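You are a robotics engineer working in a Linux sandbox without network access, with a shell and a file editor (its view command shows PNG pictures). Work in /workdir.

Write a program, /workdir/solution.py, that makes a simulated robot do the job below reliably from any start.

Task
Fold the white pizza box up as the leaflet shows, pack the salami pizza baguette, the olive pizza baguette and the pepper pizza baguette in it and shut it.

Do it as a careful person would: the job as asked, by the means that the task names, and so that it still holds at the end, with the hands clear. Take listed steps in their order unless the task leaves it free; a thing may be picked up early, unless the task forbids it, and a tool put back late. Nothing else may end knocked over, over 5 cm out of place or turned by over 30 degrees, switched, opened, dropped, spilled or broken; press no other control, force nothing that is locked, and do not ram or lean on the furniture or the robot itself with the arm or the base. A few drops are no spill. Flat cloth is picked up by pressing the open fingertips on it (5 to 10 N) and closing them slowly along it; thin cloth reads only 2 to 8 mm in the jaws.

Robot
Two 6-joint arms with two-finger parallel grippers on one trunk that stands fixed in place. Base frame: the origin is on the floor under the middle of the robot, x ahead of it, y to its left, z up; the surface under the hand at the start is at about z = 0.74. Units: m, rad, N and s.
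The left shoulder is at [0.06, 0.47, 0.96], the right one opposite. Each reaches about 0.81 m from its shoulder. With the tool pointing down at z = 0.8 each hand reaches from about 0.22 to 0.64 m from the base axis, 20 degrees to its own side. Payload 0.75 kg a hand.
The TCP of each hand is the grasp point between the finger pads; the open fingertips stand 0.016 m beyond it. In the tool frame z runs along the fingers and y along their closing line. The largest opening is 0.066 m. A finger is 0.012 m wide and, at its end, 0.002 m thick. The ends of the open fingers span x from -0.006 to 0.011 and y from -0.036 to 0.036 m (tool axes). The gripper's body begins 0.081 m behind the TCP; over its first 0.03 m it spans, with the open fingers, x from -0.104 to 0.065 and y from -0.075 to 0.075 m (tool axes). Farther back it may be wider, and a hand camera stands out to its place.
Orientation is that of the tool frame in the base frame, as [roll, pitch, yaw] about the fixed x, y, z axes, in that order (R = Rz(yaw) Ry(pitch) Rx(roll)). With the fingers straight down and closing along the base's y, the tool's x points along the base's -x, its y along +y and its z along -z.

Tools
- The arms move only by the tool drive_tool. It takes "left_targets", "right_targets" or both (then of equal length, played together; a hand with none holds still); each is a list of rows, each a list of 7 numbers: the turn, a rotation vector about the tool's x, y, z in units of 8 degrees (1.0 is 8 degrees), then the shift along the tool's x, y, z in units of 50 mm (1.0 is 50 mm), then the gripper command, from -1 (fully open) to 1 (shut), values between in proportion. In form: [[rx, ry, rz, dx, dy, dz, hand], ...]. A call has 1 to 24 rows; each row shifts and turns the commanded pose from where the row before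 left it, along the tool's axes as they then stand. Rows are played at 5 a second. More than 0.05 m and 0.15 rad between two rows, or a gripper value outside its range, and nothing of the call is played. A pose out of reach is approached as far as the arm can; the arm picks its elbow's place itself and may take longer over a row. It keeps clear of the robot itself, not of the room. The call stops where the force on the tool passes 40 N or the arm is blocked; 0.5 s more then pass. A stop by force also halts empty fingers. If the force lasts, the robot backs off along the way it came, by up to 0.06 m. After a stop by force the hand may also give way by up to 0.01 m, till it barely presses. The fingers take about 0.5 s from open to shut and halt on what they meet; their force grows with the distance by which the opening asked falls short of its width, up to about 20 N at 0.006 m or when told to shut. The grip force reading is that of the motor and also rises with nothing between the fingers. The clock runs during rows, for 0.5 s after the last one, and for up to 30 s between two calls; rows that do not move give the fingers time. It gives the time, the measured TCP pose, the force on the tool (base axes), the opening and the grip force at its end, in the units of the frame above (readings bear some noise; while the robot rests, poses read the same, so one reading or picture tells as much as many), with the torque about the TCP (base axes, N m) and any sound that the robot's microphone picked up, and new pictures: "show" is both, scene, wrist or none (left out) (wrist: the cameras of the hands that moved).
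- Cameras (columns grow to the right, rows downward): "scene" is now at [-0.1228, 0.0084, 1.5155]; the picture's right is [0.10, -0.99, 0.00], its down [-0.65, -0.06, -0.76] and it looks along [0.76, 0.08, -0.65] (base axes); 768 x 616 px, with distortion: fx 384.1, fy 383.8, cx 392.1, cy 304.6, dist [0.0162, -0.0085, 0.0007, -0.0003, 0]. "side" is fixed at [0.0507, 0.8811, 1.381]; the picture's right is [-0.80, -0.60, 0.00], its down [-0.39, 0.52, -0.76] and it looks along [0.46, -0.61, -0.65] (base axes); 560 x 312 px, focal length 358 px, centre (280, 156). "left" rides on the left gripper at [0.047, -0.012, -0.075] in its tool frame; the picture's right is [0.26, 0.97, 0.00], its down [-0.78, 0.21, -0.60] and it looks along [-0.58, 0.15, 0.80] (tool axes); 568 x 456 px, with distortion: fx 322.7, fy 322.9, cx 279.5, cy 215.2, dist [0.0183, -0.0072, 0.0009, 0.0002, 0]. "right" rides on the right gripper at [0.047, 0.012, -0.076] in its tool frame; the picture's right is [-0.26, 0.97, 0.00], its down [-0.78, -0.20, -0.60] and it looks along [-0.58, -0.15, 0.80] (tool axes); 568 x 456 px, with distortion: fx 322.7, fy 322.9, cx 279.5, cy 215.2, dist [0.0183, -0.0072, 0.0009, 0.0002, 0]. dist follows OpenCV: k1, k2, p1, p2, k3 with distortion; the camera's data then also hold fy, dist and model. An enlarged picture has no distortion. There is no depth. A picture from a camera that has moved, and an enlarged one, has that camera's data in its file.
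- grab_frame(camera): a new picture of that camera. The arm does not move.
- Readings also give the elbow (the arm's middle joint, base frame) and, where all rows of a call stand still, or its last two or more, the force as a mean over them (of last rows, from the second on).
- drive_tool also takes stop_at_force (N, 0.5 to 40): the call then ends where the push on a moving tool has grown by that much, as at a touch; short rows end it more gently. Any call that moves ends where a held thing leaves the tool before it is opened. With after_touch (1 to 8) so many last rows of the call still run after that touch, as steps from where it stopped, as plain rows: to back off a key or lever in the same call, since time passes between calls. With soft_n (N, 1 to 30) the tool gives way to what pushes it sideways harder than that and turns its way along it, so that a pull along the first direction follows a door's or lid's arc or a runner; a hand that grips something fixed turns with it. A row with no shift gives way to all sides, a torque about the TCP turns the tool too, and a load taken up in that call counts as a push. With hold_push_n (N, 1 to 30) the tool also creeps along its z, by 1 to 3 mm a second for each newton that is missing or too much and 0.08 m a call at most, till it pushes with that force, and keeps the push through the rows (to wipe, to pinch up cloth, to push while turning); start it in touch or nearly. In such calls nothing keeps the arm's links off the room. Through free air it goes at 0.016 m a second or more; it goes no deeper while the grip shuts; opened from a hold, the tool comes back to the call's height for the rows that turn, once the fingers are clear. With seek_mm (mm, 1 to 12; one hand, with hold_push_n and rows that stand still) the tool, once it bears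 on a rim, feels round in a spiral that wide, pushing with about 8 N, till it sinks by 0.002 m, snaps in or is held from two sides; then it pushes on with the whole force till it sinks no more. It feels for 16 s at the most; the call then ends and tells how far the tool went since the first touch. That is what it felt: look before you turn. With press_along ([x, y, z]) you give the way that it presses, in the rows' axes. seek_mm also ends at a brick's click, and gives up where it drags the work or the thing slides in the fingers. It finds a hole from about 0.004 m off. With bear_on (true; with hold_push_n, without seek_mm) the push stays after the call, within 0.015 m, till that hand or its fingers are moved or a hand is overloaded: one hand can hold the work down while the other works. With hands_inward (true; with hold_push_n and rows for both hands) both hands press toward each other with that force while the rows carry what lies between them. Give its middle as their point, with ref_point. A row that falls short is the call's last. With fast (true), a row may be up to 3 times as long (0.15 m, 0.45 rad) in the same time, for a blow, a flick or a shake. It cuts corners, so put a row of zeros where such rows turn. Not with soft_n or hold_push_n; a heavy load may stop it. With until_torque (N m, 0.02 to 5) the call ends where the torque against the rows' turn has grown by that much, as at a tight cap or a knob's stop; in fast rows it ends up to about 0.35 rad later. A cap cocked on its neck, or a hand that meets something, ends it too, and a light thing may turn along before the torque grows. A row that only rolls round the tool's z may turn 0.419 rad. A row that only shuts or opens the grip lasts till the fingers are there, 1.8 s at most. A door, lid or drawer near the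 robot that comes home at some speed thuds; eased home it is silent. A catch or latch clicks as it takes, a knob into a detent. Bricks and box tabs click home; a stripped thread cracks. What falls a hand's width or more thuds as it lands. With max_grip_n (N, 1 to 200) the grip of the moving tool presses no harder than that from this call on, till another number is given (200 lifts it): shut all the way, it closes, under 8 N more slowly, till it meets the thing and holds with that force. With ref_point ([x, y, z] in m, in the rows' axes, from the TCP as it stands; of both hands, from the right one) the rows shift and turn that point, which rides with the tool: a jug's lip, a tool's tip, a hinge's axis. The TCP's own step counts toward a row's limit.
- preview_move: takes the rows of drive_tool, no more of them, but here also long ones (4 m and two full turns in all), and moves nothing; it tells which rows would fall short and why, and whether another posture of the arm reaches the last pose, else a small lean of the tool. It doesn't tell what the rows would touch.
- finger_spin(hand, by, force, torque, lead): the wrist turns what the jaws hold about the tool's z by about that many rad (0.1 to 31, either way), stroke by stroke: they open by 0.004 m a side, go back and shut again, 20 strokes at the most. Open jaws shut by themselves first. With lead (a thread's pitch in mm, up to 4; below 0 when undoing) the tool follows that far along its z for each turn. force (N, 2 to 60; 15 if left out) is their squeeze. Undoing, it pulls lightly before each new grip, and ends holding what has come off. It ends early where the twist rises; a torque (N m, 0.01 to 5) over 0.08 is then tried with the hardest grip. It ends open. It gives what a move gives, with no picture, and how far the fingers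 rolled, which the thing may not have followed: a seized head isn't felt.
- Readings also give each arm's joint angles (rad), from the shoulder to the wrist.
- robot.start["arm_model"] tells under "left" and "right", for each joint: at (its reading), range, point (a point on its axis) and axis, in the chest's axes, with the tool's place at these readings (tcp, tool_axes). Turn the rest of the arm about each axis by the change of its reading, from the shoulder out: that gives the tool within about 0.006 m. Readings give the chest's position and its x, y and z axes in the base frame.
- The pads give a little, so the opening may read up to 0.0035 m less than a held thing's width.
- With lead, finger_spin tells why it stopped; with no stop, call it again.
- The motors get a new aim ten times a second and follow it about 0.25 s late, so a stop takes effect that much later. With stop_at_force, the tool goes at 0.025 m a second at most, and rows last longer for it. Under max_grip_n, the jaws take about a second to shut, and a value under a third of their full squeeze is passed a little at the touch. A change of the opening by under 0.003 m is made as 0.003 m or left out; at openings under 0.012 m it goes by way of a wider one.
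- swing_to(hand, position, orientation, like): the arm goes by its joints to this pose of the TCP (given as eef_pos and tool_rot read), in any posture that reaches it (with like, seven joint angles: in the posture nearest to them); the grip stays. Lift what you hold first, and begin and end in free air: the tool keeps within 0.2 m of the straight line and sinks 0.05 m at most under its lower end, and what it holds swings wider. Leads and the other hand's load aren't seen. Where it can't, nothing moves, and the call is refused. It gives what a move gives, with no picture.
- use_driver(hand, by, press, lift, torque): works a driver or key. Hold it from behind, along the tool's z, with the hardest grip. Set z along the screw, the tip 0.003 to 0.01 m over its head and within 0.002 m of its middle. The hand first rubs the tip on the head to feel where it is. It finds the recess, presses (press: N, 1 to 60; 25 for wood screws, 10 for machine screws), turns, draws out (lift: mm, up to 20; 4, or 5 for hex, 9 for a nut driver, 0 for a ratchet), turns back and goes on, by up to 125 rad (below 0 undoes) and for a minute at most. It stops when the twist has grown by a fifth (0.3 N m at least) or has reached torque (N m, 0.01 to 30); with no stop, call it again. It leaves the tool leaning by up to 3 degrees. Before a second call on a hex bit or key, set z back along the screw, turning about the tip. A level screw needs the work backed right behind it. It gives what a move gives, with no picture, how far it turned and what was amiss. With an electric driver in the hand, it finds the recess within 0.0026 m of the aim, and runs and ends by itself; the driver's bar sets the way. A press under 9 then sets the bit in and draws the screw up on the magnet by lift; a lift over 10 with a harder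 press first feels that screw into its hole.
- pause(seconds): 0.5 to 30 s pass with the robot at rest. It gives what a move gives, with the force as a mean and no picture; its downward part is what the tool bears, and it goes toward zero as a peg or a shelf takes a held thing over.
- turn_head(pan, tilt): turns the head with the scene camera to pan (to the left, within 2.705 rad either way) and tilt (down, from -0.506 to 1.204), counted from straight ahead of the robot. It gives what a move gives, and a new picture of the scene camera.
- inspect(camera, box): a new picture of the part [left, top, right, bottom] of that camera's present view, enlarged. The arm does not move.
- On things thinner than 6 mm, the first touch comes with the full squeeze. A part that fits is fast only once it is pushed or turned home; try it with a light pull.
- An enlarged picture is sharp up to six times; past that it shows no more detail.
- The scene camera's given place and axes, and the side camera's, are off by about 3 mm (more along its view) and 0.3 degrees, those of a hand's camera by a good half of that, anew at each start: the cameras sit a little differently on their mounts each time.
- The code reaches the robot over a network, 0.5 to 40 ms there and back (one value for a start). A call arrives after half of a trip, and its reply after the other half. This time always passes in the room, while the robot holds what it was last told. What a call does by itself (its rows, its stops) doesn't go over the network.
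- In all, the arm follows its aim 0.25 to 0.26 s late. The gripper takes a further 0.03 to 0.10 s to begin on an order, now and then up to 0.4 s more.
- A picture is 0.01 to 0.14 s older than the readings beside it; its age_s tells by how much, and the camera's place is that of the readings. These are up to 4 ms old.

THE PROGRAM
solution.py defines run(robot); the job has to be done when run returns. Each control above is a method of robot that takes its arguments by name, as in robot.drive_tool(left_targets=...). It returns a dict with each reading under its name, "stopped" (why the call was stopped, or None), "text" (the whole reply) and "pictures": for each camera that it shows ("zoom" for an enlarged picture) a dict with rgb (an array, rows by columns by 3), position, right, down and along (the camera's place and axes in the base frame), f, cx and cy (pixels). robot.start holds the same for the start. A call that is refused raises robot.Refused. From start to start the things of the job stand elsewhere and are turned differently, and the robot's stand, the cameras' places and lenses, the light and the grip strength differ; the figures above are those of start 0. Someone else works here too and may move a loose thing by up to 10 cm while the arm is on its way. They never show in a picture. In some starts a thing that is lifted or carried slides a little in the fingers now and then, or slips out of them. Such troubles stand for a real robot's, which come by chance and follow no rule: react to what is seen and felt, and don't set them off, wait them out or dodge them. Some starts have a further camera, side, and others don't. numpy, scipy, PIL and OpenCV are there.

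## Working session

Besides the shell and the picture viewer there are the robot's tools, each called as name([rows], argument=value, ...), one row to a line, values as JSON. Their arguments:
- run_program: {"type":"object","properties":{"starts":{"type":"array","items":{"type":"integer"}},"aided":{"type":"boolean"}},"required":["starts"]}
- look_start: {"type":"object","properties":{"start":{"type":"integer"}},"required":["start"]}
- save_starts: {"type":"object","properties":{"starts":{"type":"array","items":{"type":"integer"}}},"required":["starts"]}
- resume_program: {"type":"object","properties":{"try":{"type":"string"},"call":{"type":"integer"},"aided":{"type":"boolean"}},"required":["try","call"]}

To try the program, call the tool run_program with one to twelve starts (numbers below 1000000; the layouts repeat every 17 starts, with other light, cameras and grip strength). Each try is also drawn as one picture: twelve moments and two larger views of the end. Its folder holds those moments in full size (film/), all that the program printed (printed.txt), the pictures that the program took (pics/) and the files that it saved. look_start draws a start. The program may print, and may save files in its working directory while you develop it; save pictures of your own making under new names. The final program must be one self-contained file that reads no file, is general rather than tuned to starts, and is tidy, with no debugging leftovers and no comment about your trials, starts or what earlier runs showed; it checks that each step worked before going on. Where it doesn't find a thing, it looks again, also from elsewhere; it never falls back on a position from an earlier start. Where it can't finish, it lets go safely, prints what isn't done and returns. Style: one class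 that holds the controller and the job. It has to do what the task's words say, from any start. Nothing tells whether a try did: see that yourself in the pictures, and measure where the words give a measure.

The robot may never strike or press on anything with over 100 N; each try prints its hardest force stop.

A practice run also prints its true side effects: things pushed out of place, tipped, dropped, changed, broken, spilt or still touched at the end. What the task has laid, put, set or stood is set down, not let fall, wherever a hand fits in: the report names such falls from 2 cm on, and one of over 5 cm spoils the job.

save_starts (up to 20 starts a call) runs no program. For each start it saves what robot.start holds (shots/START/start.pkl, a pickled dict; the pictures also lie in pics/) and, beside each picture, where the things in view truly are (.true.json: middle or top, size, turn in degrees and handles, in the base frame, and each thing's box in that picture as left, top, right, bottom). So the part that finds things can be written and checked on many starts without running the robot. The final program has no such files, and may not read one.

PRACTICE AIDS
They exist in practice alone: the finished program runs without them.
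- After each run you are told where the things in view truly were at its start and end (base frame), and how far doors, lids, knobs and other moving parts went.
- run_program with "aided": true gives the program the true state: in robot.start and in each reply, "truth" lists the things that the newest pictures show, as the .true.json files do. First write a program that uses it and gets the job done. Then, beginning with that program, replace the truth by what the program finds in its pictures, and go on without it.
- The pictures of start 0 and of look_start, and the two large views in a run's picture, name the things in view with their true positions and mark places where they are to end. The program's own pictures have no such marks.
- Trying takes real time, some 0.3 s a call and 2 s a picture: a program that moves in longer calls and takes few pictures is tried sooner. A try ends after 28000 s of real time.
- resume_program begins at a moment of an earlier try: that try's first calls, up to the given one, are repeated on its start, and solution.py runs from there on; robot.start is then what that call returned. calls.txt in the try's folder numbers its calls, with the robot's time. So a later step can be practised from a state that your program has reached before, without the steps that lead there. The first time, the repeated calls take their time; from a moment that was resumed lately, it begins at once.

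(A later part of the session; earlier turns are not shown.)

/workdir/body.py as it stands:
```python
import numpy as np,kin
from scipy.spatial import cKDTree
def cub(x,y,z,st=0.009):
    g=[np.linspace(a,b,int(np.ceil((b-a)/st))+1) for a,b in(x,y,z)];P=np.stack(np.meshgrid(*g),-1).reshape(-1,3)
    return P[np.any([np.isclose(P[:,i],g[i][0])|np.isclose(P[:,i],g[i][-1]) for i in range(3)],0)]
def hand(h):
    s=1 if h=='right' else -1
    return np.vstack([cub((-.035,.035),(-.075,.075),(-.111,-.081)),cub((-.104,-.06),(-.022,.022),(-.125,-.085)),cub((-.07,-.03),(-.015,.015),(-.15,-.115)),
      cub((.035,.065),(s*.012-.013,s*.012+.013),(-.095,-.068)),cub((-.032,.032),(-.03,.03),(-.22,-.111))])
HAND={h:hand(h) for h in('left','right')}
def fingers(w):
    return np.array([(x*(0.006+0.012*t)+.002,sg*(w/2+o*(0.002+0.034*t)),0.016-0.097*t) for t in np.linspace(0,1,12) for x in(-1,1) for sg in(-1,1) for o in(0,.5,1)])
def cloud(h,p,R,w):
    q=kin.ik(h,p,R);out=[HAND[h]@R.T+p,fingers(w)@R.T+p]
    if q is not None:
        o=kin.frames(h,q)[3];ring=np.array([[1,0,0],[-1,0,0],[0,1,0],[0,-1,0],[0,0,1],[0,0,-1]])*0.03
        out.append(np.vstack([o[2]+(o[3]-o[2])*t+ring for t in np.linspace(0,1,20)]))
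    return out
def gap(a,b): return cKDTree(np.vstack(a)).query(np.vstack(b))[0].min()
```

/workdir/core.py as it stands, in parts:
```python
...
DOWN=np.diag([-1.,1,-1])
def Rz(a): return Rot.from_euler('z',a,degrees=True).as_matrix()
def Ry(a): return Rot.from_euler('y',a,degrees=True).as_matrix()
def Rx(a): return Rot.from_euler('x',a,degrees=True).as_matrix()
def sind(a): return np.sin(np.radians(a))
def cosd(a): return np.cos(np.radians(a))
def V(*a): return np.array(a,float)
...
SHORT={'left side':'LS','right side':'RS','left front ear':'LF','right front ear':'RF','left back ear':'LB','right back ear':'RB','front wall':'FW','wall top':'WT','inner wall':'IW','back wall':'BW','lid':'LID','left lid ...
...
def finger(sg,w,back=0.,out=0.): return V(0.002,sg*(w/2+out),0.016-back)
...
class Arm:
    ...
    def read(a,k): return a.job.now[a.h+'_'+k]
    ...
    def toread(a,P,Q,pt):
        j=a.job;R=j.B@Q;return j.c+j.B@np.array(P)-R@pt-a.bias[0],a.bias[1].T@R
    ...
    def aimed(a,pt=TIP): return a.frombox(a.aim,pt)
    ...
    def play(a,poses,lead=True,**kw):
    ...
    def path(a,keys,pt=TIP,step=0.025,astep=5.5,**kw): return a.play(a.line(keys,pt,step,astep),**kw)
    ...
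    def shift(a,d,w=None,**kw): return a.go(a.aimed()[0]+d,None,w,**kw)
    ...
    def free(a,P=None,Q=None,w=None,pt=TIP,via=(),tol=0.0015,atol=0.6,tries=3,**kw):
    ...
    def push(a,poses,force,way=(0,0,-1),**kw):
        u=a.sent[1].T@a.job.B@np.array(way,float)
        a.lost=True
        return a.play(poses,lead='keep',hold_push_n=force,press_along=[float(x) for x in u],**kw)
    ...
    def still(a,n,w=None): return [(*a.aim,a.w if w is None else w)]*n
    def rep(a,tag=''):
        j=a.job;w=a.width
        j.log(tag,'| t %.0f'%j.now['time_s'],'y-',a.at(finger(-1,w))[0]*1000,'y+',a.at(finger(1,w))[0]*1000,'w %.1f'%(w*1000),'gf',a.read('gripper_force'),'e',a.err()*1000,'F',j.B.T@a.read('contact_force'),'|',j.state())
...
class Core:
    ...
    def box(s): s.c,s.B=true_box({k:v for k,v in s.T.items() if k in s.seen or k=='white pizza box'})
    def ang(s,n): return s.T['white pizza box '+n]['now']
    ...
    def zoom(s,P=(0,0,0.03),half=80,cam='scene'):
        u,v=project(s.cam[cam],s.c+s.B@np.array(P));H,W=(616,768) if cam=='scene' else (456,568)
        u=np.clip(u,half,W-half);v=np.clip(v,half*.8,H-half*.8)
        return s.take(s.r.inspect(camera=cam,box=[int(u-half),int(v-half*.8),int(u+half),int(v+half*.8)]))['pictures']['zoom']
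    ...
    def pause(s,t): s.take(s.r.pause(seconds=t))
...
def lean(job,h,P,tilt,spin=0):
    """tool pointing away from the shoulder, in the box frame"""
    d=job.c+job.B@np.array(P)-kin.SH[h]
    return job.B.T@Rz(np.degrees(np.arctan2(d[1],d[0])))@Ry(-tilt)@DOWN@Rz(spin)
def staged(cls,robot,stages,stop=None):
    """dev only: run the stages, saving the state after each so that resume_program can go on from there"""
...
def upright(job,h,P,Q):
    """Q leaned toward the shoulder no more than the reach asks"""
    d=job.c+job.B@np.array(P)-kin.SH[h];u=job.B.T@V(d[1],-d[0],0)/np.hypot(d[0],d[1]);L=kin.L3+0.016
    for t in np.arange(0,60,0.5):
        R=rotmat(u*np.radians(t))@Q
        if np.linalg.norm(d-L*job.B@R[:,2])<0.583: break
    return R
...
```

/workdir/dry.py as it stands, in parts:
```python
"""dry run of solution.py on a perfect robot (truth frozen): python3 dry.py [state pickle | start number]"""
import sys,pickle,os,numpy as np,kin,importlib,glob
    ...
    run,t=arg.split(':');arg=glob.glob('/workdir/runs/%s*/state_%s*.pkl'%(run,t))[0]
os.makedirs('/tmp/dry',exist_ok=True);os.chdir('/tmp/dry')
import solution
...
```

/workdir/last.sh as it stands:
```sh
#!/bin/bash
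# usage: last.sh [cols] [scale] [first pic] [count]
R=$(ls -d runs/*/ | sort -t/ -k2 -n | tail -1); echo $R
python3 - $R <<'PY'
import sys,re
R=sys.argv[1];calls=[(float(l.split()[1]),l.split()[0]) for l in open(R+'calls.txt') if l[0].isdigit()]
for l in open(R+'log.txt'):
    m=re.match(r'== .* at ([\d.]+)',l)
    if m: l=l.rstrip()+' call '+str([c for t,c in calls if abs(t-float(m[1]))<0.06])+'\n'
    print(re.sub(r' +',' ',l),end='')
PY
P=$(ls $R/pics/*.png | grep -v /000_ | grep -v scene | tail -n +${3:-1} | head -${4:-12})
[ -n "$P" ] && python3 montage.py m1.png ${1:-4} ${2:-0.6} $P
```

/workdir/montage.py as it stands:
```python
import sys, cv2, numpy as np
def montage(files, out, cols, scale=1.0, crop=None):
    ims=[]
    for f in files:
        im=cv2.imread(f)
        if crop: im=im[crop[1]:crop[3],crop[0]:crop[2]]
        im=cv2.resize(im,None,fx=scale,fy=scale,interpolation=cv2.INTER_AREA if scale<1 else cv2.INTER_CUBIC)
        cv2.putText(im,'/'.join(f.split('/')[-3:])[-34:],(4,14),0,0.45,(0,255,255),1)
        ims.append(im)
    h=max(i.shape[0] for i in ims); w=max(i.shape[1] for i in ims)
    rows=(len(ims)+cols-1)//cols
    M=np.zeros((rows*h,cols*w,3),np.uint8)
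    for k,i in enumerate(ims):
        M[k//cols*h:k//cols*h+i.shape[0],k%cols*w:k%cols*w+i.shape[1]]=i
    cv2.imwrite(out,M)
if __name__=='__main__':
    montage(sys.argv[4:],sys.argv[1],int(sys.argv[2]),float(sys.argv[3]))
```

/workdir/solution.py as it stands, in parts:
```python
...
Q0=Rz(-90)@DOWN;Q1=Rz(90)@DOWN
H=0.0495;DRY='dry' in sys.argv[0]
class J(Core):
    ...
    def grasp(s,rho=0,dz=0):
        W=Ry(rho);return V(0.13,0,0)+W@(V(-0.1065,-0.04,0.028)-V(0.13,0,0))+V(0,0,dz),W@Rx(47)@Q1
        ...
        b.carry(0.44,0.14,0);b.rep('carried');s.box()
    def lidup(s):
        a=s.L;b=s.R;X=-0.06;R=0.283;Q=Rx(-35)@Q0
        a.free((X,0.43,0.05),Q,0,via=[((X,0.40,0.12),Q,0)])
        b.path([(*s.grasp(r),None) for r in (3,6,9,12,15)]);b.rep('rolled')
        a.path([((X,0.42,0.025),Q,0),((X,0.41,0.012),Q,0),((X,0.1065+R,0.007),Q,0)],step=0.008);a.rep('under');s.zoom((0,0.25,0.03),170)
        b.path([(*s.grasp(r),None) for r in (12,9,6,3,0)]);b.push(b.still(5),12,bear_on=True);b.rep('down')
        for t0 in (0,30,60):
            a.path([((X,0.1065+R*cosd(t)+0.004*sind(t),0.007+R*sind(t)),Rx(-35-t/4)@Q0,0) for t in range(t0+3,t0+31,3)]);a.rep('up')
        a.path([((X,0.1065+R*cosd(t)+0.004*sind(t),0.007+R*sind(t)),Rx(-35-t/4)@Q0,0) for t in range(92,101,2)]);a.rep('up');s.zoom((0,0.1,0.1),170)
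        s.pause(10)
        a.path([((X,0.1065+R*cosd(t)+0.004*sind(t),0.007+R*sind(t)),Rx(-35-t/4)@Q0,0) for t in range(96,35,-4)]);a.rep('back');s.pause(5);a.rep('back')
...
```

```bash
cd /workdir && ./last.sh 3 0.7 | cut -c1-250
```

```text
runs/049_start2/
resume (0.0, '/workdir/runs/048_start2/state_452.7_0.5107_0.0546.pkl')
pinched | t 470 y- [-106.9 -40.7 25.6] y+ [-109.6 -40.7 25.6] w 2.7 gf 22.6 e [-1.8 -0.7 -2.4] F [ 1.2 0.5 -1.9] | box -3 -1 8 y1 t3 LS 89 LF 90 LB 80 FW 89 WT 82 IW 97 BW -1 RW 1
carried | t 472 y- [-107. -37.9 25.8] y+ [-109.5 -37.9 25.8] w 2.5 gf 23.0 e [-1.8 2.1 -2.2] F [ 5.7 10.4 -0.6] | box -4 3 11 y1 t4 LS 89 RS 89 LF 90 LB 80 FW 89 WT 82 IW 97 BW -1 RW 1
== take2 done at 471.7 call ['205']
rolled | t 478 y- [-94.4 -42.3 74. ] y+ [-96.8 -42.2 74.7] w 2.4 gf 23.1 e [ -4.4 -2.3 -13.9] F [-6.2 -8.4 1.9] | box 2 -1 31 y3 t11 LS 89 RS 89 LF 90 LB 80 FW 89 WT 82 IW 97 BW -1 LID -1
under | t 481 y- [-57.2 390.8 7.3] y+ [-57.2 390.8 7.3] w 0.0 gf 17.3 e [2.8 1.3 0.3] F [ 6.2 7.2 -5.6] | box 3 -1 32 y4 t11 LS 89 LF 90 LB 80 FW 89 WT 82 IW 97 BW -2 LID -1 RW 1
down | t 484 y- [-101.8 -42.5 25.4] y+ [-104.5 -42.5 25.5] w 2.7 gf 23.4 e [ 3.4 -2.5 -2.6] F [ 0.7 -8.9 15.6] | box -0 -0 5 y3 t2 LS 89 LF 90 LB 80 FW 89 WT 83 IW 96 BW 2 LID 3 RW 1
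up | t 486 y- [-61.1 356.2 148.3] y+ [-61.1 356.2 148.3] w 0.0 gf 17.2 e [-1.1 2.6 -0.2] F [-1.5 0.3 -6. ] | box 0 2 8 y3 t3 LS 89 RS 89 LF 90 LB 80 FW 89 WT 83 IW 96 BW 17 LID 14 FL 2
up | t 489 y- [-60.7 257.2 253.4] y+ [-60.7 257.2 253.4] w 0.0 gf 16.9 e [-0.7 5.8 1.3] F [-1.3 0.8 -5.3] | box 0 3 8 y3 t3 LS 89 RS 89 LF 90 LB 81 RB 81 FW 89 WT 83 IW 96 BW -2 LID 4
up | t 492 y- [-60. 115.1 294.2] y+ [-60. 115.1 294.2] w 0.0 gf 16.7 e [0. 4.6 4.2] F [-5.8 2.5 -0.6] | box -1 4 8 y3 t3 LS 89 RS 89 LF 90 LB 81 RB 81 FW 89 WT 83 IW 96 BW -2
up | t 493 y- [-59.5 65.3 290.2] y+ [-59.5 65.3 290.2] w 0.0 gf 17.1 e [0.5 4. 4.5] F [-4.9 2.1 0.2] | box -1 4 9 y3 t3 LS 89 RS 89 LF 90 LB 81 RB 81 FW 89 WT 83 IW 96 BW -2
back | t 507 y- [-62. 340.4 174.5] y+ [-62. 340.4 174.5] w 0.0 gf 17.0 e [-2. 2.6 1.1] F [2. 1.4 4.3] | box -2 6 9 y4 t3 LS 89 RS 89 LF 90 LB 81 FW 89 WT 83 IW 96 BW -2 LID 4 FL 1
back | t 513 y- [-62.8 340.8 172.5] y+ [-62.8 340.8 172.5] w 0.0 gf 17.2 e [-2.8 3. -0.9] F [ 0.2 -0.8 2.5] | box -3 6 9 y4 t3 LS 89 RS 89 LF 90 LB 81 FW 89 WT 83 IW 96 BW -2 LID 4 FL 1
== lidup done at 512.9 call ['222']
```

View /workdir/runs/049_start2/film.png

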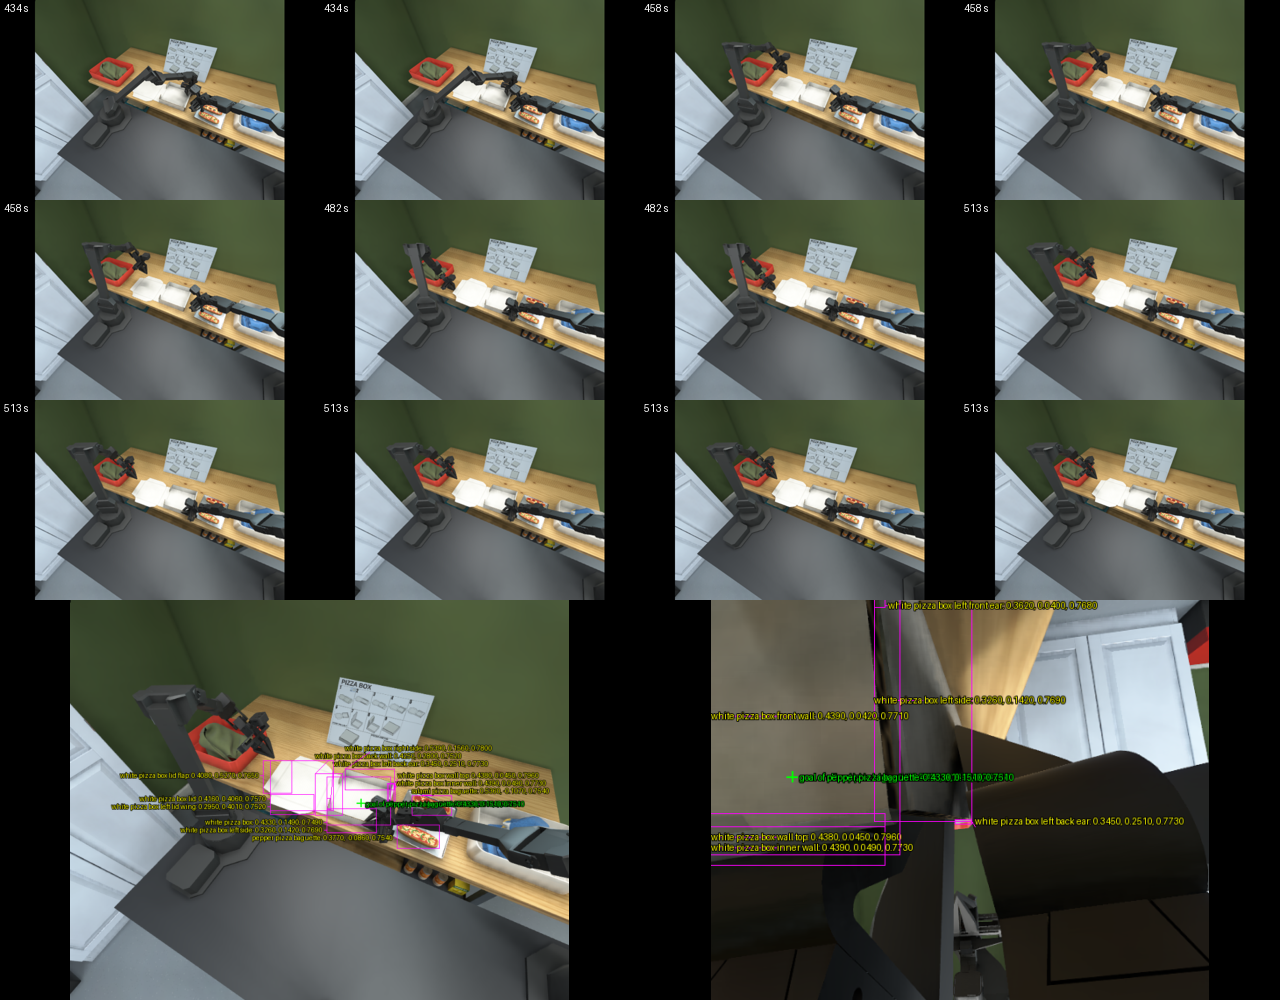

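```bash
cd /workdir && python3 - <<'E'
s=open('solution.py').read()
i=s.index("    def lidup(s):")
s=s[:i]+'''    def chain(s,be,la,fl,X=0,at=0.042):
        d=lambda x:V(0,cosd(x),sind(x))
        return V(X,0.1065,0.0015)+0.0494*d(be)+0.2016*d(be+la)+at*d(be+la+fl)
    def flap(s,be,la,fl,X=0,at=0.018,w=0):
        return s.chain(be,la,fl,X,at),Rx(be+la+fl-90)@DOWN,w
    def lidup(s):
        a=s.L;b=s.R;X=-0.04;Q=Rx(-45)@DOWN;w=0.045;d=0.022;pt=finger(1,w)
        a.free((X,0.42,0.04),Q,w,pt=pt,via=[((X,0.40,0.12),Q,w)])
        b.path([(*s.grasp(r),None) for r in (3,6,9,12,15)]);b.rep('rolled')
        a.path([((X,0.41,0.015),Q,w),((X,0.381,0.006),Q,w)],pt,step=0.008);a.rep('under');s.zoom((0,0.3,0.03),120)
        b.path([(*s.grasp(r),None) for r in (12,9,6,3,0)]);b.push(b.still(5),12,bear_on=True);b.rep('down')
        a.path([(s.chain(t*.55,t*.45,0,X),Rx(-45-t/3)@DOWN,w) for t in range(6,31,3)],finger(1,w,d));a.rep('up')
        a.play([(*a.toread(s.chain(16.5,13.5,0,X),Rx(-55)@DOWN,finger(1,max(w,0.003),d)),w) for w in (0.037,0.029,0.021,0.013,0,0,0)]);a.rep('pinched');s.zoom((0,0.3,0.1),120)
        a.path([s.flap(t,13.5*(90-t)/73.5,0,X) for t in range(20,91,5)]);a.rep('up');s.zoom((0,0.1,0.1),170)
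        s.pause(20);a.rep('held')
        a.path([s.flap(t,0,0,X) for t in range(85,49,-5)]);a.rep('back');a.play(a.still(2,0.04));a.shift(-a.aimed()[1][:,2]*0.04);a.rep('let go');s.box()
    def wing(s,sg):
        a=s.L;be,la=s.ang('back wall'),s.ang('lid');r=0.027;Q=Q0 if sg>0 else Q1
        def pose(al,up=0):
            W=Rx(be+la-90)@Rz(-sg*al);P=s.chain(be,la,0,sg*0.1015,0)+W@V(sg*r,0,-0.04+up)
            return P,W@Ry(sg*np.clip((al-70)/3,0,20))@(DOWN if s.var else Rz(180)@DOWN)
        a.free(*pose(0,0.05),0.04,via=[(*pose(0,0.09),0.04)]);a.free(*pose(0),0.04)
        a.play(a.still(1,0.026)+a.still(1,0.013)+a.still(3,0));a.rep('pinched')
        for x0 in (0,50,100):
            a.path([(*pose(x),None) for x in np.arange(x0+5,x0+51,5)]);a.rep('spun')
        s.zoom((0,0.2,0.15),150);s.pause(20);a.rep('held')
        a.path([(*pose(x),None) for x in np.arange(145,84,-5)]);a.play(a.still(2,0.024));a.shift(-a.aimed()[1][:,2]*0.07);a.rep('let go');s.box()
    def nearwing(s): s.var=1;s.wing(-1)
    def farwing(s): s.var=0;s.wing(1)
def run(robot): staged(J,robot,['begin','near','hold','tip','far','again','backears','frontears','rise','over','straddle','tuck','rock','take2','lidup'])
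'''
open('solution.py','w').write(s)
E
python3 dry.py 049:471.7
```

```text
['lidup']
left [ -35.   -3.   85.    0.   64. -109.] [ 33.  35. 116.  48.  87.  36.]
right [ 52.  48.  69.  58.  26. -95.] [ 56.  50.  80.  72.  45. -70.]
```

resume_program(try="049_start2", call=205, aided=true)

```text
start 2: the program ran to its end; ended at 518 s after 17 calls; force stops 0; side effects: pizza carton left side is still touched; pizza carton roll is still touched; picture: runs/050_start2/film.png
truly, at the start (base frame, m): white pizza box middle [0.461, 0.281, 0.741], turned -3.0 degrees; salami pizza baguette middle [0.536, -0.107, 0.754], turned 87.0 degrees; white pizza box inside top [0.461, 0.283, 0.743], turned -3.0 degrees; olive pizza baguette middle [0.456, -0.097, 0.754], turned 85.0 degrees; pepper pizza baguette middle [0.377, -0.086, 0.754], turned 83.0 degrees; white pizza box left side middle [0.33, 0.287, 0.741], turned to 0.0 degrees (shut 90.0, open 0.0); white pizza box front wall middle [0.455, 0.15, 0.741], turned to -0.0 degrees (shut 90.0, open 0.0); white pizza box left front ear middle [0.324, 0.155, 0.741], turned to -0.0 degrees (shut 90.0, open 0.0); white pizza box wall top middle [0.454, 0.122, 0.741], turned to -0.0 degrees (shut 90.0, open 0.0); white pizza box left back ear middle [0.336, 0.418, 0.741], turned to 0.0 degrees (shut 90.0, open 0.0); white pizza box back wall middle [0.467, 0.412, 0.741], turned to 0.0 degrees (shut 90.0, open 0.0); baking tray middle [0.456, -0.097, 0.746], turned 85.0 degrees; white pizza box inner wall middle [0.453, 0.095, 0.741], turned to 0.0 degrees (shut 90.0, open 0.0); white pizza box right side middle [0.592, 0.275, 0.741], turned to 0.0 degrees (shut 90.0, open 0.0); white pizza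 box right front ear middle [0.586, 0.143, 0.741], turned to -0.0 degrees (shut 90.0, open 0.0); white pizza box right back ear middle [0.598, 0.406, 0.741], turned to 0.0 degrees (shut 90.0, open 0.0)
truly, at the end (base frame, m): white pizza box middle [0.435, 0.149, 0.75], turned 3.0 degrees; salami pizza baguette middle [0.536, -0.107, 0.754], turned 87.0 degrees; white pizza box inside top [0.435, 0.151, 0.751], turned 3.0 degrees; olive pizza baguette middle [0.456, -0.097, 0.754], turned 85.0 degrees; pepper pizza baguette middle [0.377, -0.086, 0.754], turned 83.0 degrees; white pizza box left side middle [0.328, 0.143, 0.769], turned to 88.7 degrees (shut 90.0, open 0.0); white pizza box left front ear middle [0.362, 0.041, 0.768], turned to 89.6 degrees (shut 90.0, open 0.0); white pizza box lid flap middle [0.411, 0.474, 0.913], turned to -0.4 degrees (shut 90.0, open 0.0); white pizza box inner wall middle [0.44, 0.048, 0.772], turned to 96.8 degrees (shut 90.0, open 0.0); white pizza box wall top middle [0.439, 0.044, 0.796], turned to 82.3 degrees (shut 90.0, open 0.0); white pizza box front wall middle [0.44, 0.041, 0.771], turned to 89.3 degrees (shut 90.0, open 0.0); white pizza box left back ear middle [0.349, 0.248, 0.775], turned to 87.5 degrees (shut 90.0, open 0.0); white pizza box lid middle [0.419, 0.379, 0.838], turned to 11.0 degrees (shut 90.0, open 0.0); white pizza box left lid wing middle [0.298, 0.375, 0.835], turned to 0.4 degrees (shut 90.0, open 0.0); white pizza box back wall middle [0.428, 0.277, 0.765], turned to 25.2 degrees (shut 90.0, open 0.0); white pizza box right side middle [0.541, 0.154, 0.779], turned to 88.8 degrees (shut 90.0, open 0.0)
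truly, parts that move: white pizza box left side turns from 90 (shut) to 0 (open) degrees: 0 at the start, 0 to 88.9 on the way, 88.7 at the end; white pizza box front wall turns from 90 (shut) to 0 (open) degrees: -0 at the start, -0 to 89.5 on the way, 89.3 at the end; white pizza box left front ear turns from 90 (shut) to 0 (open) degrees: -0 at the start, -0 to 89.9 on the way, 89.6 at the end; white pizza box wall top turns from 90 (shut) to 0 (open) degrees: -0 at the start, -0 to 82.3 on the way, 82.3 at the end; white pizza box left back ear turns from 90 (shut) to 0 (open) degrees: 0 at the start, 0 to 87.5 on the way, 87.5 at the end; white pizza box back wall turns from 90 (shut) to 0 (open) degrees: 0 at the start, -1.4 to 65.6 on the way, 25.2 at the end; white pizza box inner wall turns from 90 (shut) to 0 (open) degrees: 0 at the start, 0 to 98.2 on the way, 96.8 at the end; white pizza box right side turns from 90 (shut) to 0 (open) degrees: 0 at the start, 0 to 88.9 on the way, 88.8 at the end
```

```bash
cd /workdir && ./last.sh 3 0.7 | cut -c1-250
```

```text
runs/050_start2/
resume (0.06000000000001421, '/workdir/runs/049_start2/state_471.7_0.4594_0.0917.pkl')
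rolled | t 480 y- [-95. -42.3 74.1] y+ [-97.1 -42.3 74.7] w 2.2 gf 22.9 e [ -4.8 -2.3 -13.9] F [-6.9 -8.3 0.3] | box 1 -1 31 y3 t11 LS 89 RS 89 LF 90 LB 80 FW 89 WT 82 IW 97 BW -1
under | t 482 y- [-37. 349.3 39.1] y+ [-36.8 381. 7.3] w 44.9 gf 0.1 e [3.1 0.1 1.3] F [ 6.4 3.8 -3.2] | box 1 1 31 y4 t11 LS 89 LF 90 LB 80 FW 89 WT 82 IW 97 BW -1 LID -1 RW 1
down | t 485 y- [-103.7 -38.7 26.9] y+ [-105.9 -38.7 26.9] w 2.2 gf 23.0 e [ 1.7 1.3 -1.1] F [ 0.7 -5.4 13.7] | box -2 4 9 y4 t3 LS 89 LF 90 LB 80 FW 89 WT 82 IW 97 LID 1 RW 1
up | t 488 y- [-41.8 323.9 159. ] y+ [-41.7 349.8 122. ] w 45.2 gf 0.5 e [-1.7 2.9 -2.6] F [ 7. 4.1 -5.3] | box -1 5 10 y3 t3 LS 89 LF 90 LB 80 FW 89 WT 82 IW 97 BW 13 LID 12 RW 1 FL 1
pinched | t 490 y- [-41.5 345.8 124.8] y+ [-41.5 347. 123.1] w 2.1 gf 23.4 e [-1.5 0.5 -2. ] F [-6.1 -4.8 2.5] | box -2 5 10 y3 t3 LS 89 LF 90 LB 80 FW 89 WT 82 IW 97 BW 13 LID 12 RW 1 FL 8
up | t 493 y- [-37.9 111.9 273.6] y+ [-37.9 113.9 273.6] w 2.0 gf 23.1 e [2.1 6.5 3.1] F [-9.5 5.6 -5.8] | box 0 4 12 y2 t4 LS 89 LF 90 LB 87 FW 89 WT 82 IW 97 BW 61 LID 31 RW 1 FL -4
held | t 514 y- [-36.8 110. 274.3] y+ [-36.8 112. 274.3] w 2.0 gf 23.1 e [3.2 4.6 3.7] F [-1.9 -0.1 -1.8] | box 1 5 11 y2 t4 LS 89 LF 90 LB 88 FW 89 WT 82 IW 97 BW 66 LID 27 RW 1 FL -4
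back | t 516 y- [-39.7 282.1 210.3] y+ [-39.7 283.6 209. ] w 2.0 gf 22.9 e [0.3 3.4 2.1] F [2. 1.2 4.2] | box 0 6 10 y3 t3 LS 89 LF 90 LB 88 FW 89 WT 82 IW 97 BW 31 LID 18 RW 1 FL -1
let go | t 518 y- [-40.6 295.4 251.4] y+ [-40.9 326. 225.7] w 40.0 gf 0.1 e [-0.7 5.6 0.3] F [-1. -1.7 -5.6] | box -1 6 10 y3 t3 LS 89 RS 89 LF 90 LB 88 FW 89 WT 82 IW 97 BW 25 LID 11
== lidup done at 518.1 call ['222']
```

View /workdir/m1.png

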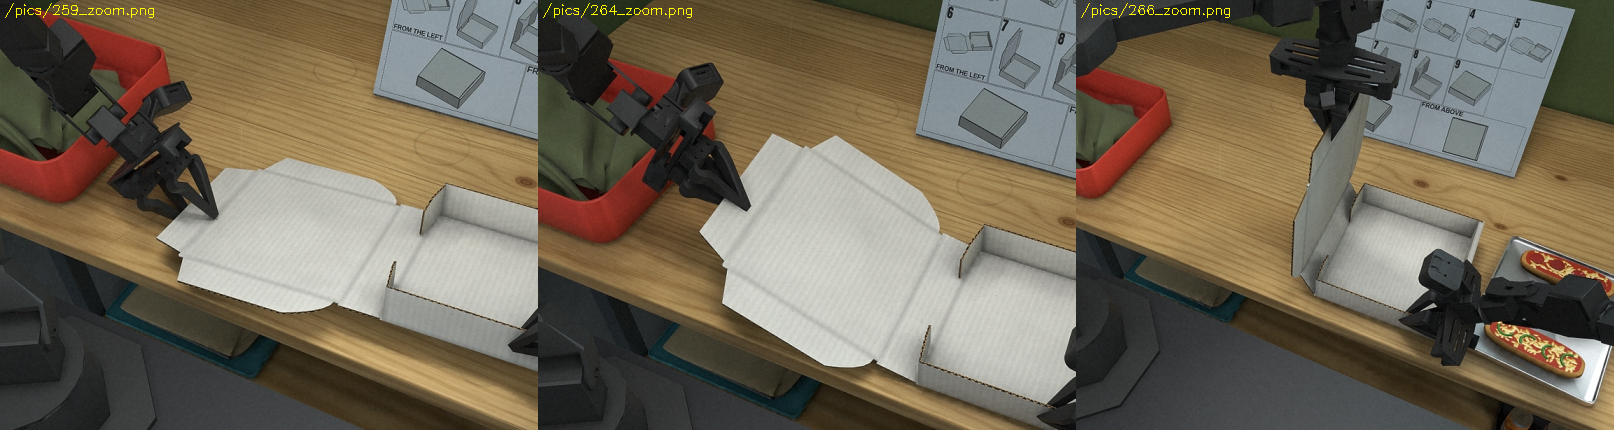

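```bash
cd /workdir && python3 - <<'E'
s=open('solution.py').read()
i=s.index("        b.path([(*s.grasp(r),None) for r in (12,9,6,3,0)]);b.push")
j=s.index("    def wing(s,sg)")
s=s[:i]+'''        b.path([(*s.grasp(r),None) for r in (12,9,6,3,0)]);b.play(b.still(2,0.03));b.shift(V(0,-0.01,0.05));s.box();s.floor(-0.03,-0.03,16)
        a.path([(s.chain(t*.55,t*.45,0,X),Rx(-45-t/3)@DOWN,w) for t in range(6,31,3)],finger(1,w,d));a.rep('up')
        a.play([(*a.toread(s.chain(16.5,13.5,0,X),Rx(-55)@DOWN,finger(1,max(w,0.003),d)),w) for w in (0.037,0.029,0.021,0.013,0,0,0)]);a.rep('pinched')
        a.path([s.flap(t,13.5+t/5,0,X) for t in range(20,91,5)]);a.rep('up');s.zoom((0,0.1,0.1),170)
        a.path([s.flap(90,t,0,X,0.022) for t in (34,37,40)]);a.rep('up')
        s.pause(20);a.rep('held')
        a.path([s.flap(t,t*.4,0,X) for t in range(85,49,-5)]);a.rep('back');a.play(a.still(2,0.04));a.shift(-a.aimed()[1][:,2]*0.04);a.rep('let go');s.box()
    def floor(s,X,Y,F):
        b=s.R;P=V(X,Y,0.003);Q=upright(s,'right',P,lean(s,'right',P,35))
        b.free(P+V(0,0,0.007),Q,0.0,via=[(P+V(0,0,0.065),Q,0)]);b.push(b.still(6),F,bear_on=True);b.rep('anchor')
'''+s[j:]
s=s.replace("'take2','lidup']","'take2','lidup','nearwing','farwing']")
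open('solution.py','w').write(s)
s=open('dry.py').read()
s=s.replace("os.makedirs(","FAKE=dict(x.split('=') for x in sys.argv[2:])\n_ang=core.Core.ang\ncore.Core.ang=lambda s,n:float(FAKE[core.SHORT[n]]) if core.SHORT[n] in FAKE else _ang(s,n)\nos.makedirs(")
open('dry.py','w').write(s)
E
python3 dry.py 049:471.7 BW=45 LID=20; tail -3 /tmp/dry/log.txt
```

```text
ABORT out of reach left [400.3 127.5 991.8] [ 52.2  52.1  25.5 -21.9 127.5  45.3]
[]
left [ -35.   -3.   39.  -19.   64. -109.] [ 51.  44. 116.  47. 120.  48.]
right [ 52.  42.  58.   0.  23. -95.] [59. 59. 84. 72. 45. -0.]

up | t 491 y- [-40.  321.  161.6] y+ [-40.  346.8 124.7] w 45.0 gf 20 e [-0. -0. -0.] F [0. 0. 0.] | box -0 -0 11 y1 t4 LS 89 RS 89 LF 90 RF 98 LB 80 RB 80 FW 89 WT 82 IW 97 BW 45 LID 20 RW 1
pinched | t 493 y- [-40.  345.4 126.8] y+ [-40.  346.5 125.1] w 2.0 gf 20 e [-0. -0. -0.] F [0. 0. 0.] | box -0 -0 11 y1 t4 LS 89 RS 89 LF 90 RF 98 LB 80 RB 80 FW 89 WT 82 IW 97 BW 45 LID 20 RW 1
ABORT out of reach left [400.3 127.5 991.8] [ 52.2  52.1  25.5 -21.9 127.5  45.3]
```

```bash
cd /workdir && python3 - <<'E'
s=open('solution.py').read()
s=s.replace("H=0.0495;","QF=Ry(-22)@DOWN\nH=0.0495;")
s=s.replace("Rx(be+la+fl-90)@DOWN,w","Rx(be+la+fl-90)@QF,w").replace("Q=Rx(-45)@DOWN;w=0.045","Q=Rx(-45)@QF;w=0.045").replace("Rx(-45-t/3)@DOWN","Rx(-45-t/3)@QF").replace("Rx(-55)@DOWN","Rx(-55)@QF")
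open('solution.py','w').write(s)
E
python3 dry.py 049:471.7 BW=45 LID=20; tail -3 /tmp/dry/log.txt | cut -c1-200
```

```text
ABORT out of reach left [ 544.9  400.5 1018.7] [ -1.6  25.7  65.2  24.5  89.4 175.8]
['lidup', 'nearwing']
left [ -42.  -22.   41.  -40.   47. -110.] [ 62.  48. 134.  71. 113. 170.]
right [ 52.  42.  58.   0.  23. -95.] [59. 59. 84. 72. 45. -0.]
lidup/table 25; lidup/floor/table 25; lidup/hands 9;
let go | t 524 y- [-92.5 208.3 260.4] y+ [-116.4  210.2  259.5] w 24.0 gf 20 e [-0.  -0.  -0.1] F [0. 0. 0.] | box -0 -0 11 y1 t4 LS 89 RS 89 LF 90 RF 98 LB 80 RB 80 FW 89 WT 82 IW 97 BW 45 LID 20 RW 
== nearwing done at 524.4
ABORT out of reach left [ 544.9  400.5 1018.7] [ -1.6  25.7  65.2  24.5  89.4 175.8]
```

```bash
cd /workdir && python3 - <<'E'
s=open('solution.py').read()
s=s.replace("s.var=0;","s.var=1;").replace("13.5+t/5","13.5+t/8").replace("for t in (34,37,40)","for t in (27,30,33)")
open('solution.py','w').write(s)
E
python3 dry.py 049:471.7 BW=45 LID=20; tail -1 /tmp/dry/log.txt | cut -c1-200
```

```text
['lidup', 'nearwing', 'farwing']
left [ -42.  -22.   56.  -35.   47. -138.] [ 60.  37. 134.  71. 104. 155.]
right [ 52.  42.  58.   0.  23. -95.] [59. 59. 84. 72. 45. -0.]
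lidup/table 25; lidup/floor/table 25;
== farwing done at 544.3
```

resume_program(try="049_start2", call=205, aided=true)

```text
start 2: the program ran to its end; ended at 533 s after 25 calls; force stops 0; side effects: pizza carton left side is still touched; picture: runs/051_start2/film.png
truly, at the start (base frame, m): white pizza box middle [0.461, 0.281, 0.741], turned -3.0 degrees; salami pizza baguette middle [0.536, -0.107, 0.754], turned 87.0 degrees; white pizza box inside top [0.461, 0.283, 0.743], turned -3.0 degrees; olive pizza baguette middle [0.456, -0.097, 0.754], turned 85.0 degrees; pepper pizza baguette middle [0.377, -0.086, 0.754], turned 83.0 degrees; white pizza box left side middle [0.33, 0.287, 0.741], turned to 0.0 degrees (shut 90.0, open 0.0); white pizza box front wall middle [0.455, 0.15, 0.741], turned to -0.0 degrees (shut 90.0, open 0.0); white pizza box left front ear middle [0.324, 0.155, 0.741], turned to -0.0 degrees (shut 90.0, open 0.0); white pizza box wall top middle [0.454, 0.122, 0.741], turned to -0.0 degrees (shut 90.0, open 0.0); white pizza box left back ear middle [0.336, 0.418, 0.741], turned to 0.0 degrees (shut 90.0, open 0.0); white pizza box back wall middle [0.467, 0.412, 0.741], turned to 0.0 degrees (shut 90.0, open 0.0); baking tray middle [0.456, -0.097, 0.746], turned 85.0 degrees; white pizza box inner wall middle [0.453, 0.095, 0.741], turned to 0.0 degrees (shut 90.0, open 0.0); white pizza box right side middle [0.592, 0.275, 0.741], turned to 0.0 degrees (shut 90.0, open 0.0); white pizza box right front ear middle [0.586, 0.143, 0.741], turned to -0.0 degrees (shut 90.0, open 0.0); white pizza box right back ear middle [0.598, 0.406, 0.741], turned to 0.0 degrees (shut 90.0, open 0.0)
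truly, at the end (base frame, m): white pizza box middle [0.514, 0.109, 0.757], turned -12.0 degrees; salami pizza baguette middle [0.536, -0.107, 0.754], turned 87.0 degrees; white pizza box inside top [0.514, 0.11, 0.758], turned -12.0 degrees; olive pizza baguette middle [0.456, -0.097, 0.754], turned 85.0 degrees; pepper pizza baguette middle [0.377, -0.086, 0.754], turned 83.0 degrees; white pizza box left side middle [0.407, 0.131, 0.766], turned to 88.7 degrees (shut 90.0, open 0.0); white pizza box inner wall middle [0.49, 0.012, 0.782], turned to 96.6 degrees (shut 90.0, open 0.0); white pizza box wall top middle [0.485, 0.009, 0.806], turned to 82.4 degrees (shut 90.0, open 0.0); white pizza box front wall middle [0.488, 0.005, 0.781], turned to 89.5 degrees (shut 90.0, open 0.0); white pizza box left back ear middle [0.455, 0.231, 0.77], turned to 80.4 degrees (shut 90.0, open 0.0); white pizza box back wall middle [0.54, 0.237, 0.758], turned to 1.9 degrees (shut 90.0, open 0.0); baking tray middle [0.456, -0.097, 0.746], turned 85.0 degrees; white pizza box right side middle [0.614, 0.088, 0.797], turned to 88.8 degrees (shut 90.0, open 0.0); white pizza box right back ear middle [0.609, 0.199, 0.793], turned to 80.5 degrees (shut 90.0, open 0.0); white pizza box left lid wing middle [0.448, 0.388, 0.747], turned to 1.8 degrees (shut 90.0, open 0.0); white pizza box lid middle [0.565, 0.361, 0.763], turned to 0.9 degrees (shut 90.0, open 0.0)
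truly, parts that move: white pizza box left side turns from 90 (shut) to 0 (open) degrees: 0 at the start, 0 to 89.2 on the way, 88.7 at the end; white pizza box front wall turns from 90 (shut) to 0 (open) degrees: -0 at the start, -0 to 89.5 on the way, 89.5 at the end; white pizza box left front ear turns from 90 (shut) to 0 (open) degrees: -0 at the start, -0 to 89.8 on the way, 89.8 at the end; white pizza box wall top turns from 90 (shut) to 0 (open) degrees: -0 at the start, -0 to 82.4 on the way, 82.4 at the end; white pizza box left back ear turns from 90 (shut) to 0 (open) degrees: 0 at the start, 0 to 80.4 on the way, 80.4 at the end; white pizza box back wall turns from 90 (shut) to 0 (open) degrees: 0 at the start, -2.3 to 4.3 on the way, 1.9 at the end; white pizza box inner wall turns from 90 (shut) to 0 (open) degrees: 0 at the start, 0 to 96.9 on the way, 96.6 at the end; white pizza box right side turns from 90 (shut) to 0 (open) degrees: 0 at the start, 0 to 88.8 on the way, 88.8 at the end
ABORT out of reach left [477.7 550.5 751.5] [-31.4  79.5  51.8  58.  118.5 -49.7]
```

```bash
cd /workdir && ./last.sh 2 0.8 | cut -c1-250
```

```text
runs/051_start2/
resume (0.06000000000001421, '/workdir/runs/049_start2/state_471.7_0.4594_0.0917.pkl')
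rolled | t 481 y- [-92.9 -41.4 77.9] y+ [-95.3 -41.4 78.6] w 2.4 gf 23.2 e [ -2.9 -1.4 -10. ] F [-9.4 -8.4 1.6] | box 3 -0 35 y3 t11 LS 89 RS 89 LF 90 LB 80 FW 89 WT 82 IW 97 BW -2 LID -1
under | t 483 y- [-38.3 349.4 39.2] y+ [-38.3 381.2 7.5] w 44.9 gf 0.1 e [1.7 0.2 1.5] F [3.1 2.5 2.1] | box 3 2 36 y4 t11 LS 89 LF 90 LB 80 FW 89 WT 82 IW 97 BW -2 LID -1 RW 1
anchor | t 494 y- [-31.2 -22.7 35.4] y+ [-36.4 -19.1 35.5] w 6.3 gf 17.1 e [-3.8 9.1 25.4] F [11. 22.6 22.8] | box 79 -19 29 y-10 t15 LS 89 RS 89 LF 90 LB 80 FW 90 WT 82 IW 97 BW 4 LW 2
up | t 496 y- [-31.7 323.9 161.6] y+ [-31.8 350. 125.1] w 44.9 gf 0.0 e [-0. 1.7 -0.7] F [ 6. 2.7 -4.6] | box 79 -22 28 y-10 t14 LS 89 RS 89 LF 90 LB 80 FW 90 WT 82 IW 97 BW 4 LW 2
pinched | t 498 y- [-32.2 349.7 126.8] y+ [-32.2 349.7 126.8] w 0.0 gf 18.0 e [-0.4 2.4 -0. ] F [-5.5 -4.9 2.9] | box 79 -24 25 y-10 t13 LS 89 RS 89 LF 90 LB 80 FW 90 WT 82 IW 97 BW 4 LW 2
up | t 505 y- [-35.1 16. 264.1] y+ [-35.1 16. 264.1] w 0.0 gf 17.9 e [ 4.9 1.4 13.7] F [-5.5 10.7 -3.3] | box 79 -28 23 y-10 t12 LS 89 RS 89 LF 90 LB 80 RB 80 FW 90 WT 82 IW 97 BW 3 LW 2
up | t 506 y- [-33.9 -15. 252.8] y+ [-33.9 -15. 252.8] w 0.0 gf 18.2 e [ 6.1 0.3 14.3] F [-5.9 14.2 -4.1] | box 79 -28 23 y-10 t12 LS 89 RS 89 LF 90 LB 80 RB 80 FW 90 WT 82 IW 97 BW 3 LW 2
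held | t 526 y- [-34. -16.6 252.7] y+ [-34. -16.6 252.7] w 0.0 gf 18.4 e [ 6. -1.3 14.3] F [-2.1 4.6 -0.2] | box 77 -35 18 y-12 t9 LS 89 RS 89 LF 90 LB 80 RB 80 FW 90 WT 82 IW 97 BW 2 LW 2
back | t 530 y- [-36.2 215.1 255.5] y+ [-36.2 215.1 255.5] w 0.0 gf 18.4 e [3.8 1.8 9.8] F [ 6.5 -2.7 2.5] | box 77 -36 17 y-12 t9 LS 89 RS 89 LF 90 LB 80 RB 80 FW 90 WT 82 IW 97 BW 2 LW 2
let go | t 533 y- [-50.8 213.7 296. ] y+ [-51.2 251.1 281.8] w 40.0 gf 0.0 e [4. 6.3 8.3] F [ 0.5 -0.5 -6. ] | box 77 -36 17 y-12 t8 LS 89 RS 89 LF 90 LB 80 RB 80 FW 90 WT 82 IW 97 BW 2 LW 2
== lidup done at 532.9 call ['230']
ABORT out of reach left [477.7 550.5 751.5] [-31.4 79.5 51.8 58. 118.5 -49.7]
```

View /workdir/m1.png

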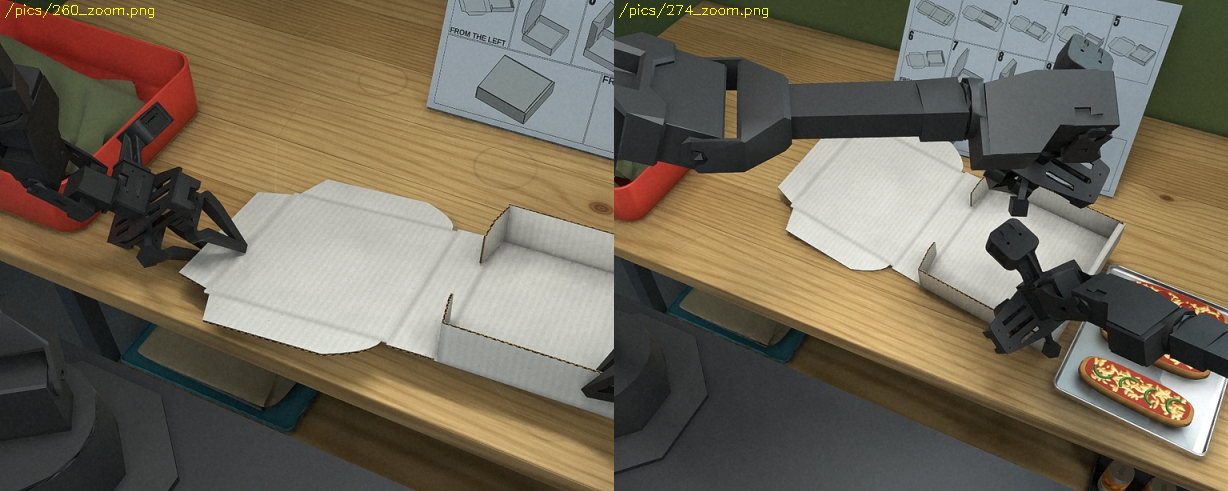

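```bash
cd /workdir && sed -n '206,222p' runs/051_start2/calls.txt | cut -c1-200; ls runs/051_start2/film; python3 montage.py m1.png 3 0.8 runs/051_start2/film/0[3-8]*.png
```

```text
206 477.0 s drive_tool
207 477.7 s drive_tool
208 478.4 s drive_tool
209 479.2 s drive_tool
210 480.9 s drive_tool
211 483.0 s drive_tool
212 483.0 s inspect
213 484.5 s drive_tool
214 485.6 s drive_tool
215 486.8 s drive_tool
216 489.7 s drive_tool
217 490.4 s drive_tool
218 491.1 s drive_tool
219 491.8 s drive_tool
220 493.6 s drive_tool
221 495.9 s drive_tool
222 497.8 s drive_tool
00_470s.png
01_470s.png
02_496s.png
03_496s.png
04_496s.png
05_496s.png
06_526s.png
07_526s.png
08_526s.png
09_526s.png
10_533s.png
11_533s.png
```

View /workdir/m1.png

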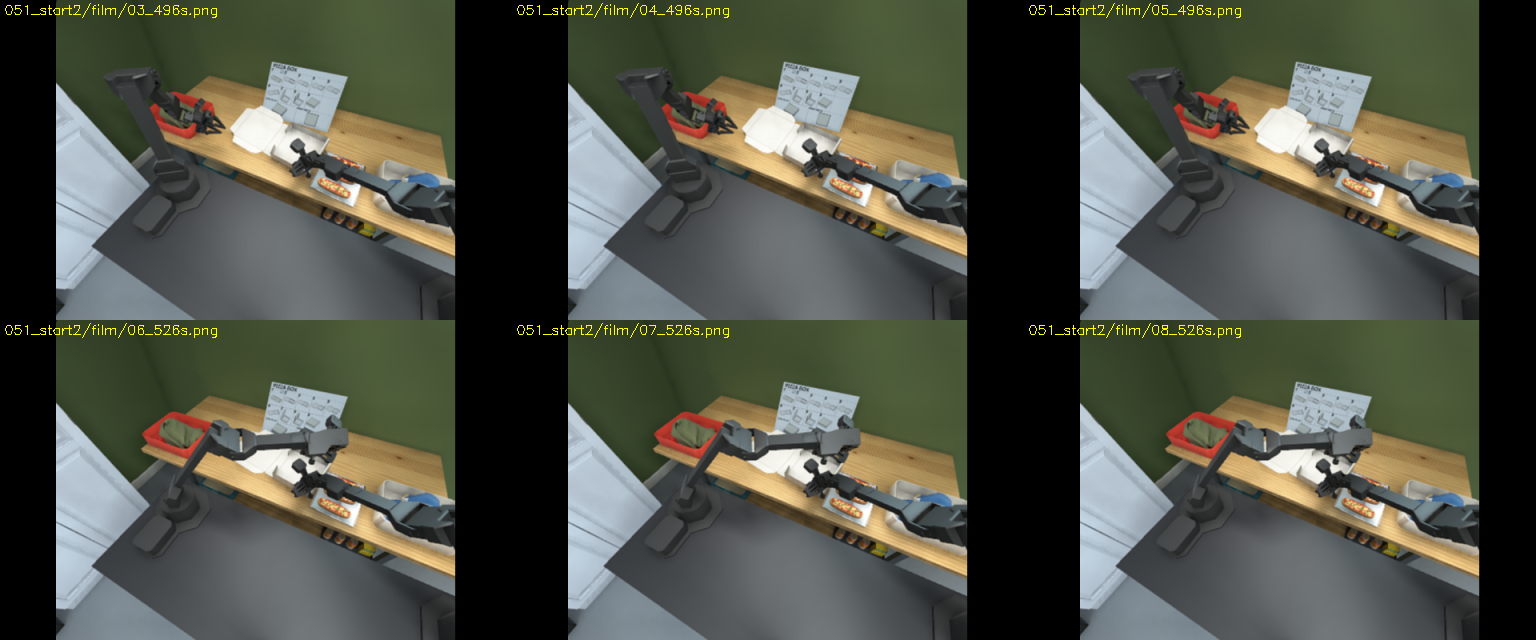

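```bash
cd /workdir && python3 - <<'E'
s=open('solution.py').read()
s=s.replace("b.shift(V(0,-0.01,0.05));s.box();s.floor","b.shift(V(0,-0.01,0.08));b.rep('off');s.box();s.floor").replace("via=[(P+V(0,0,0.065),Q,0)]);b.push(b.still(6),F","via=[(P+V(0,0,0.10),Q,0)]);b.push(b.still(6),F")
s=s.replace("a.rep('under');s.zoom((0,0.3,0.03),120)","a.rep('under')")
open('solution.py','w').write(s)
E
python3 dry.py 049:471.7 BW=45 LID=20
```

```text
['lidup', 'nearwing', 'farwing']
left [ -42.  -22.   56.  -35.   47. -138.] [ 60.  37. 134.  71. 104. 155.]
right [ 52.  39.  56.   0.  26. -95.] [59. 59. 83. 72. 45. -0.]
lidup/table 25; lidup/floor/table 25;
```

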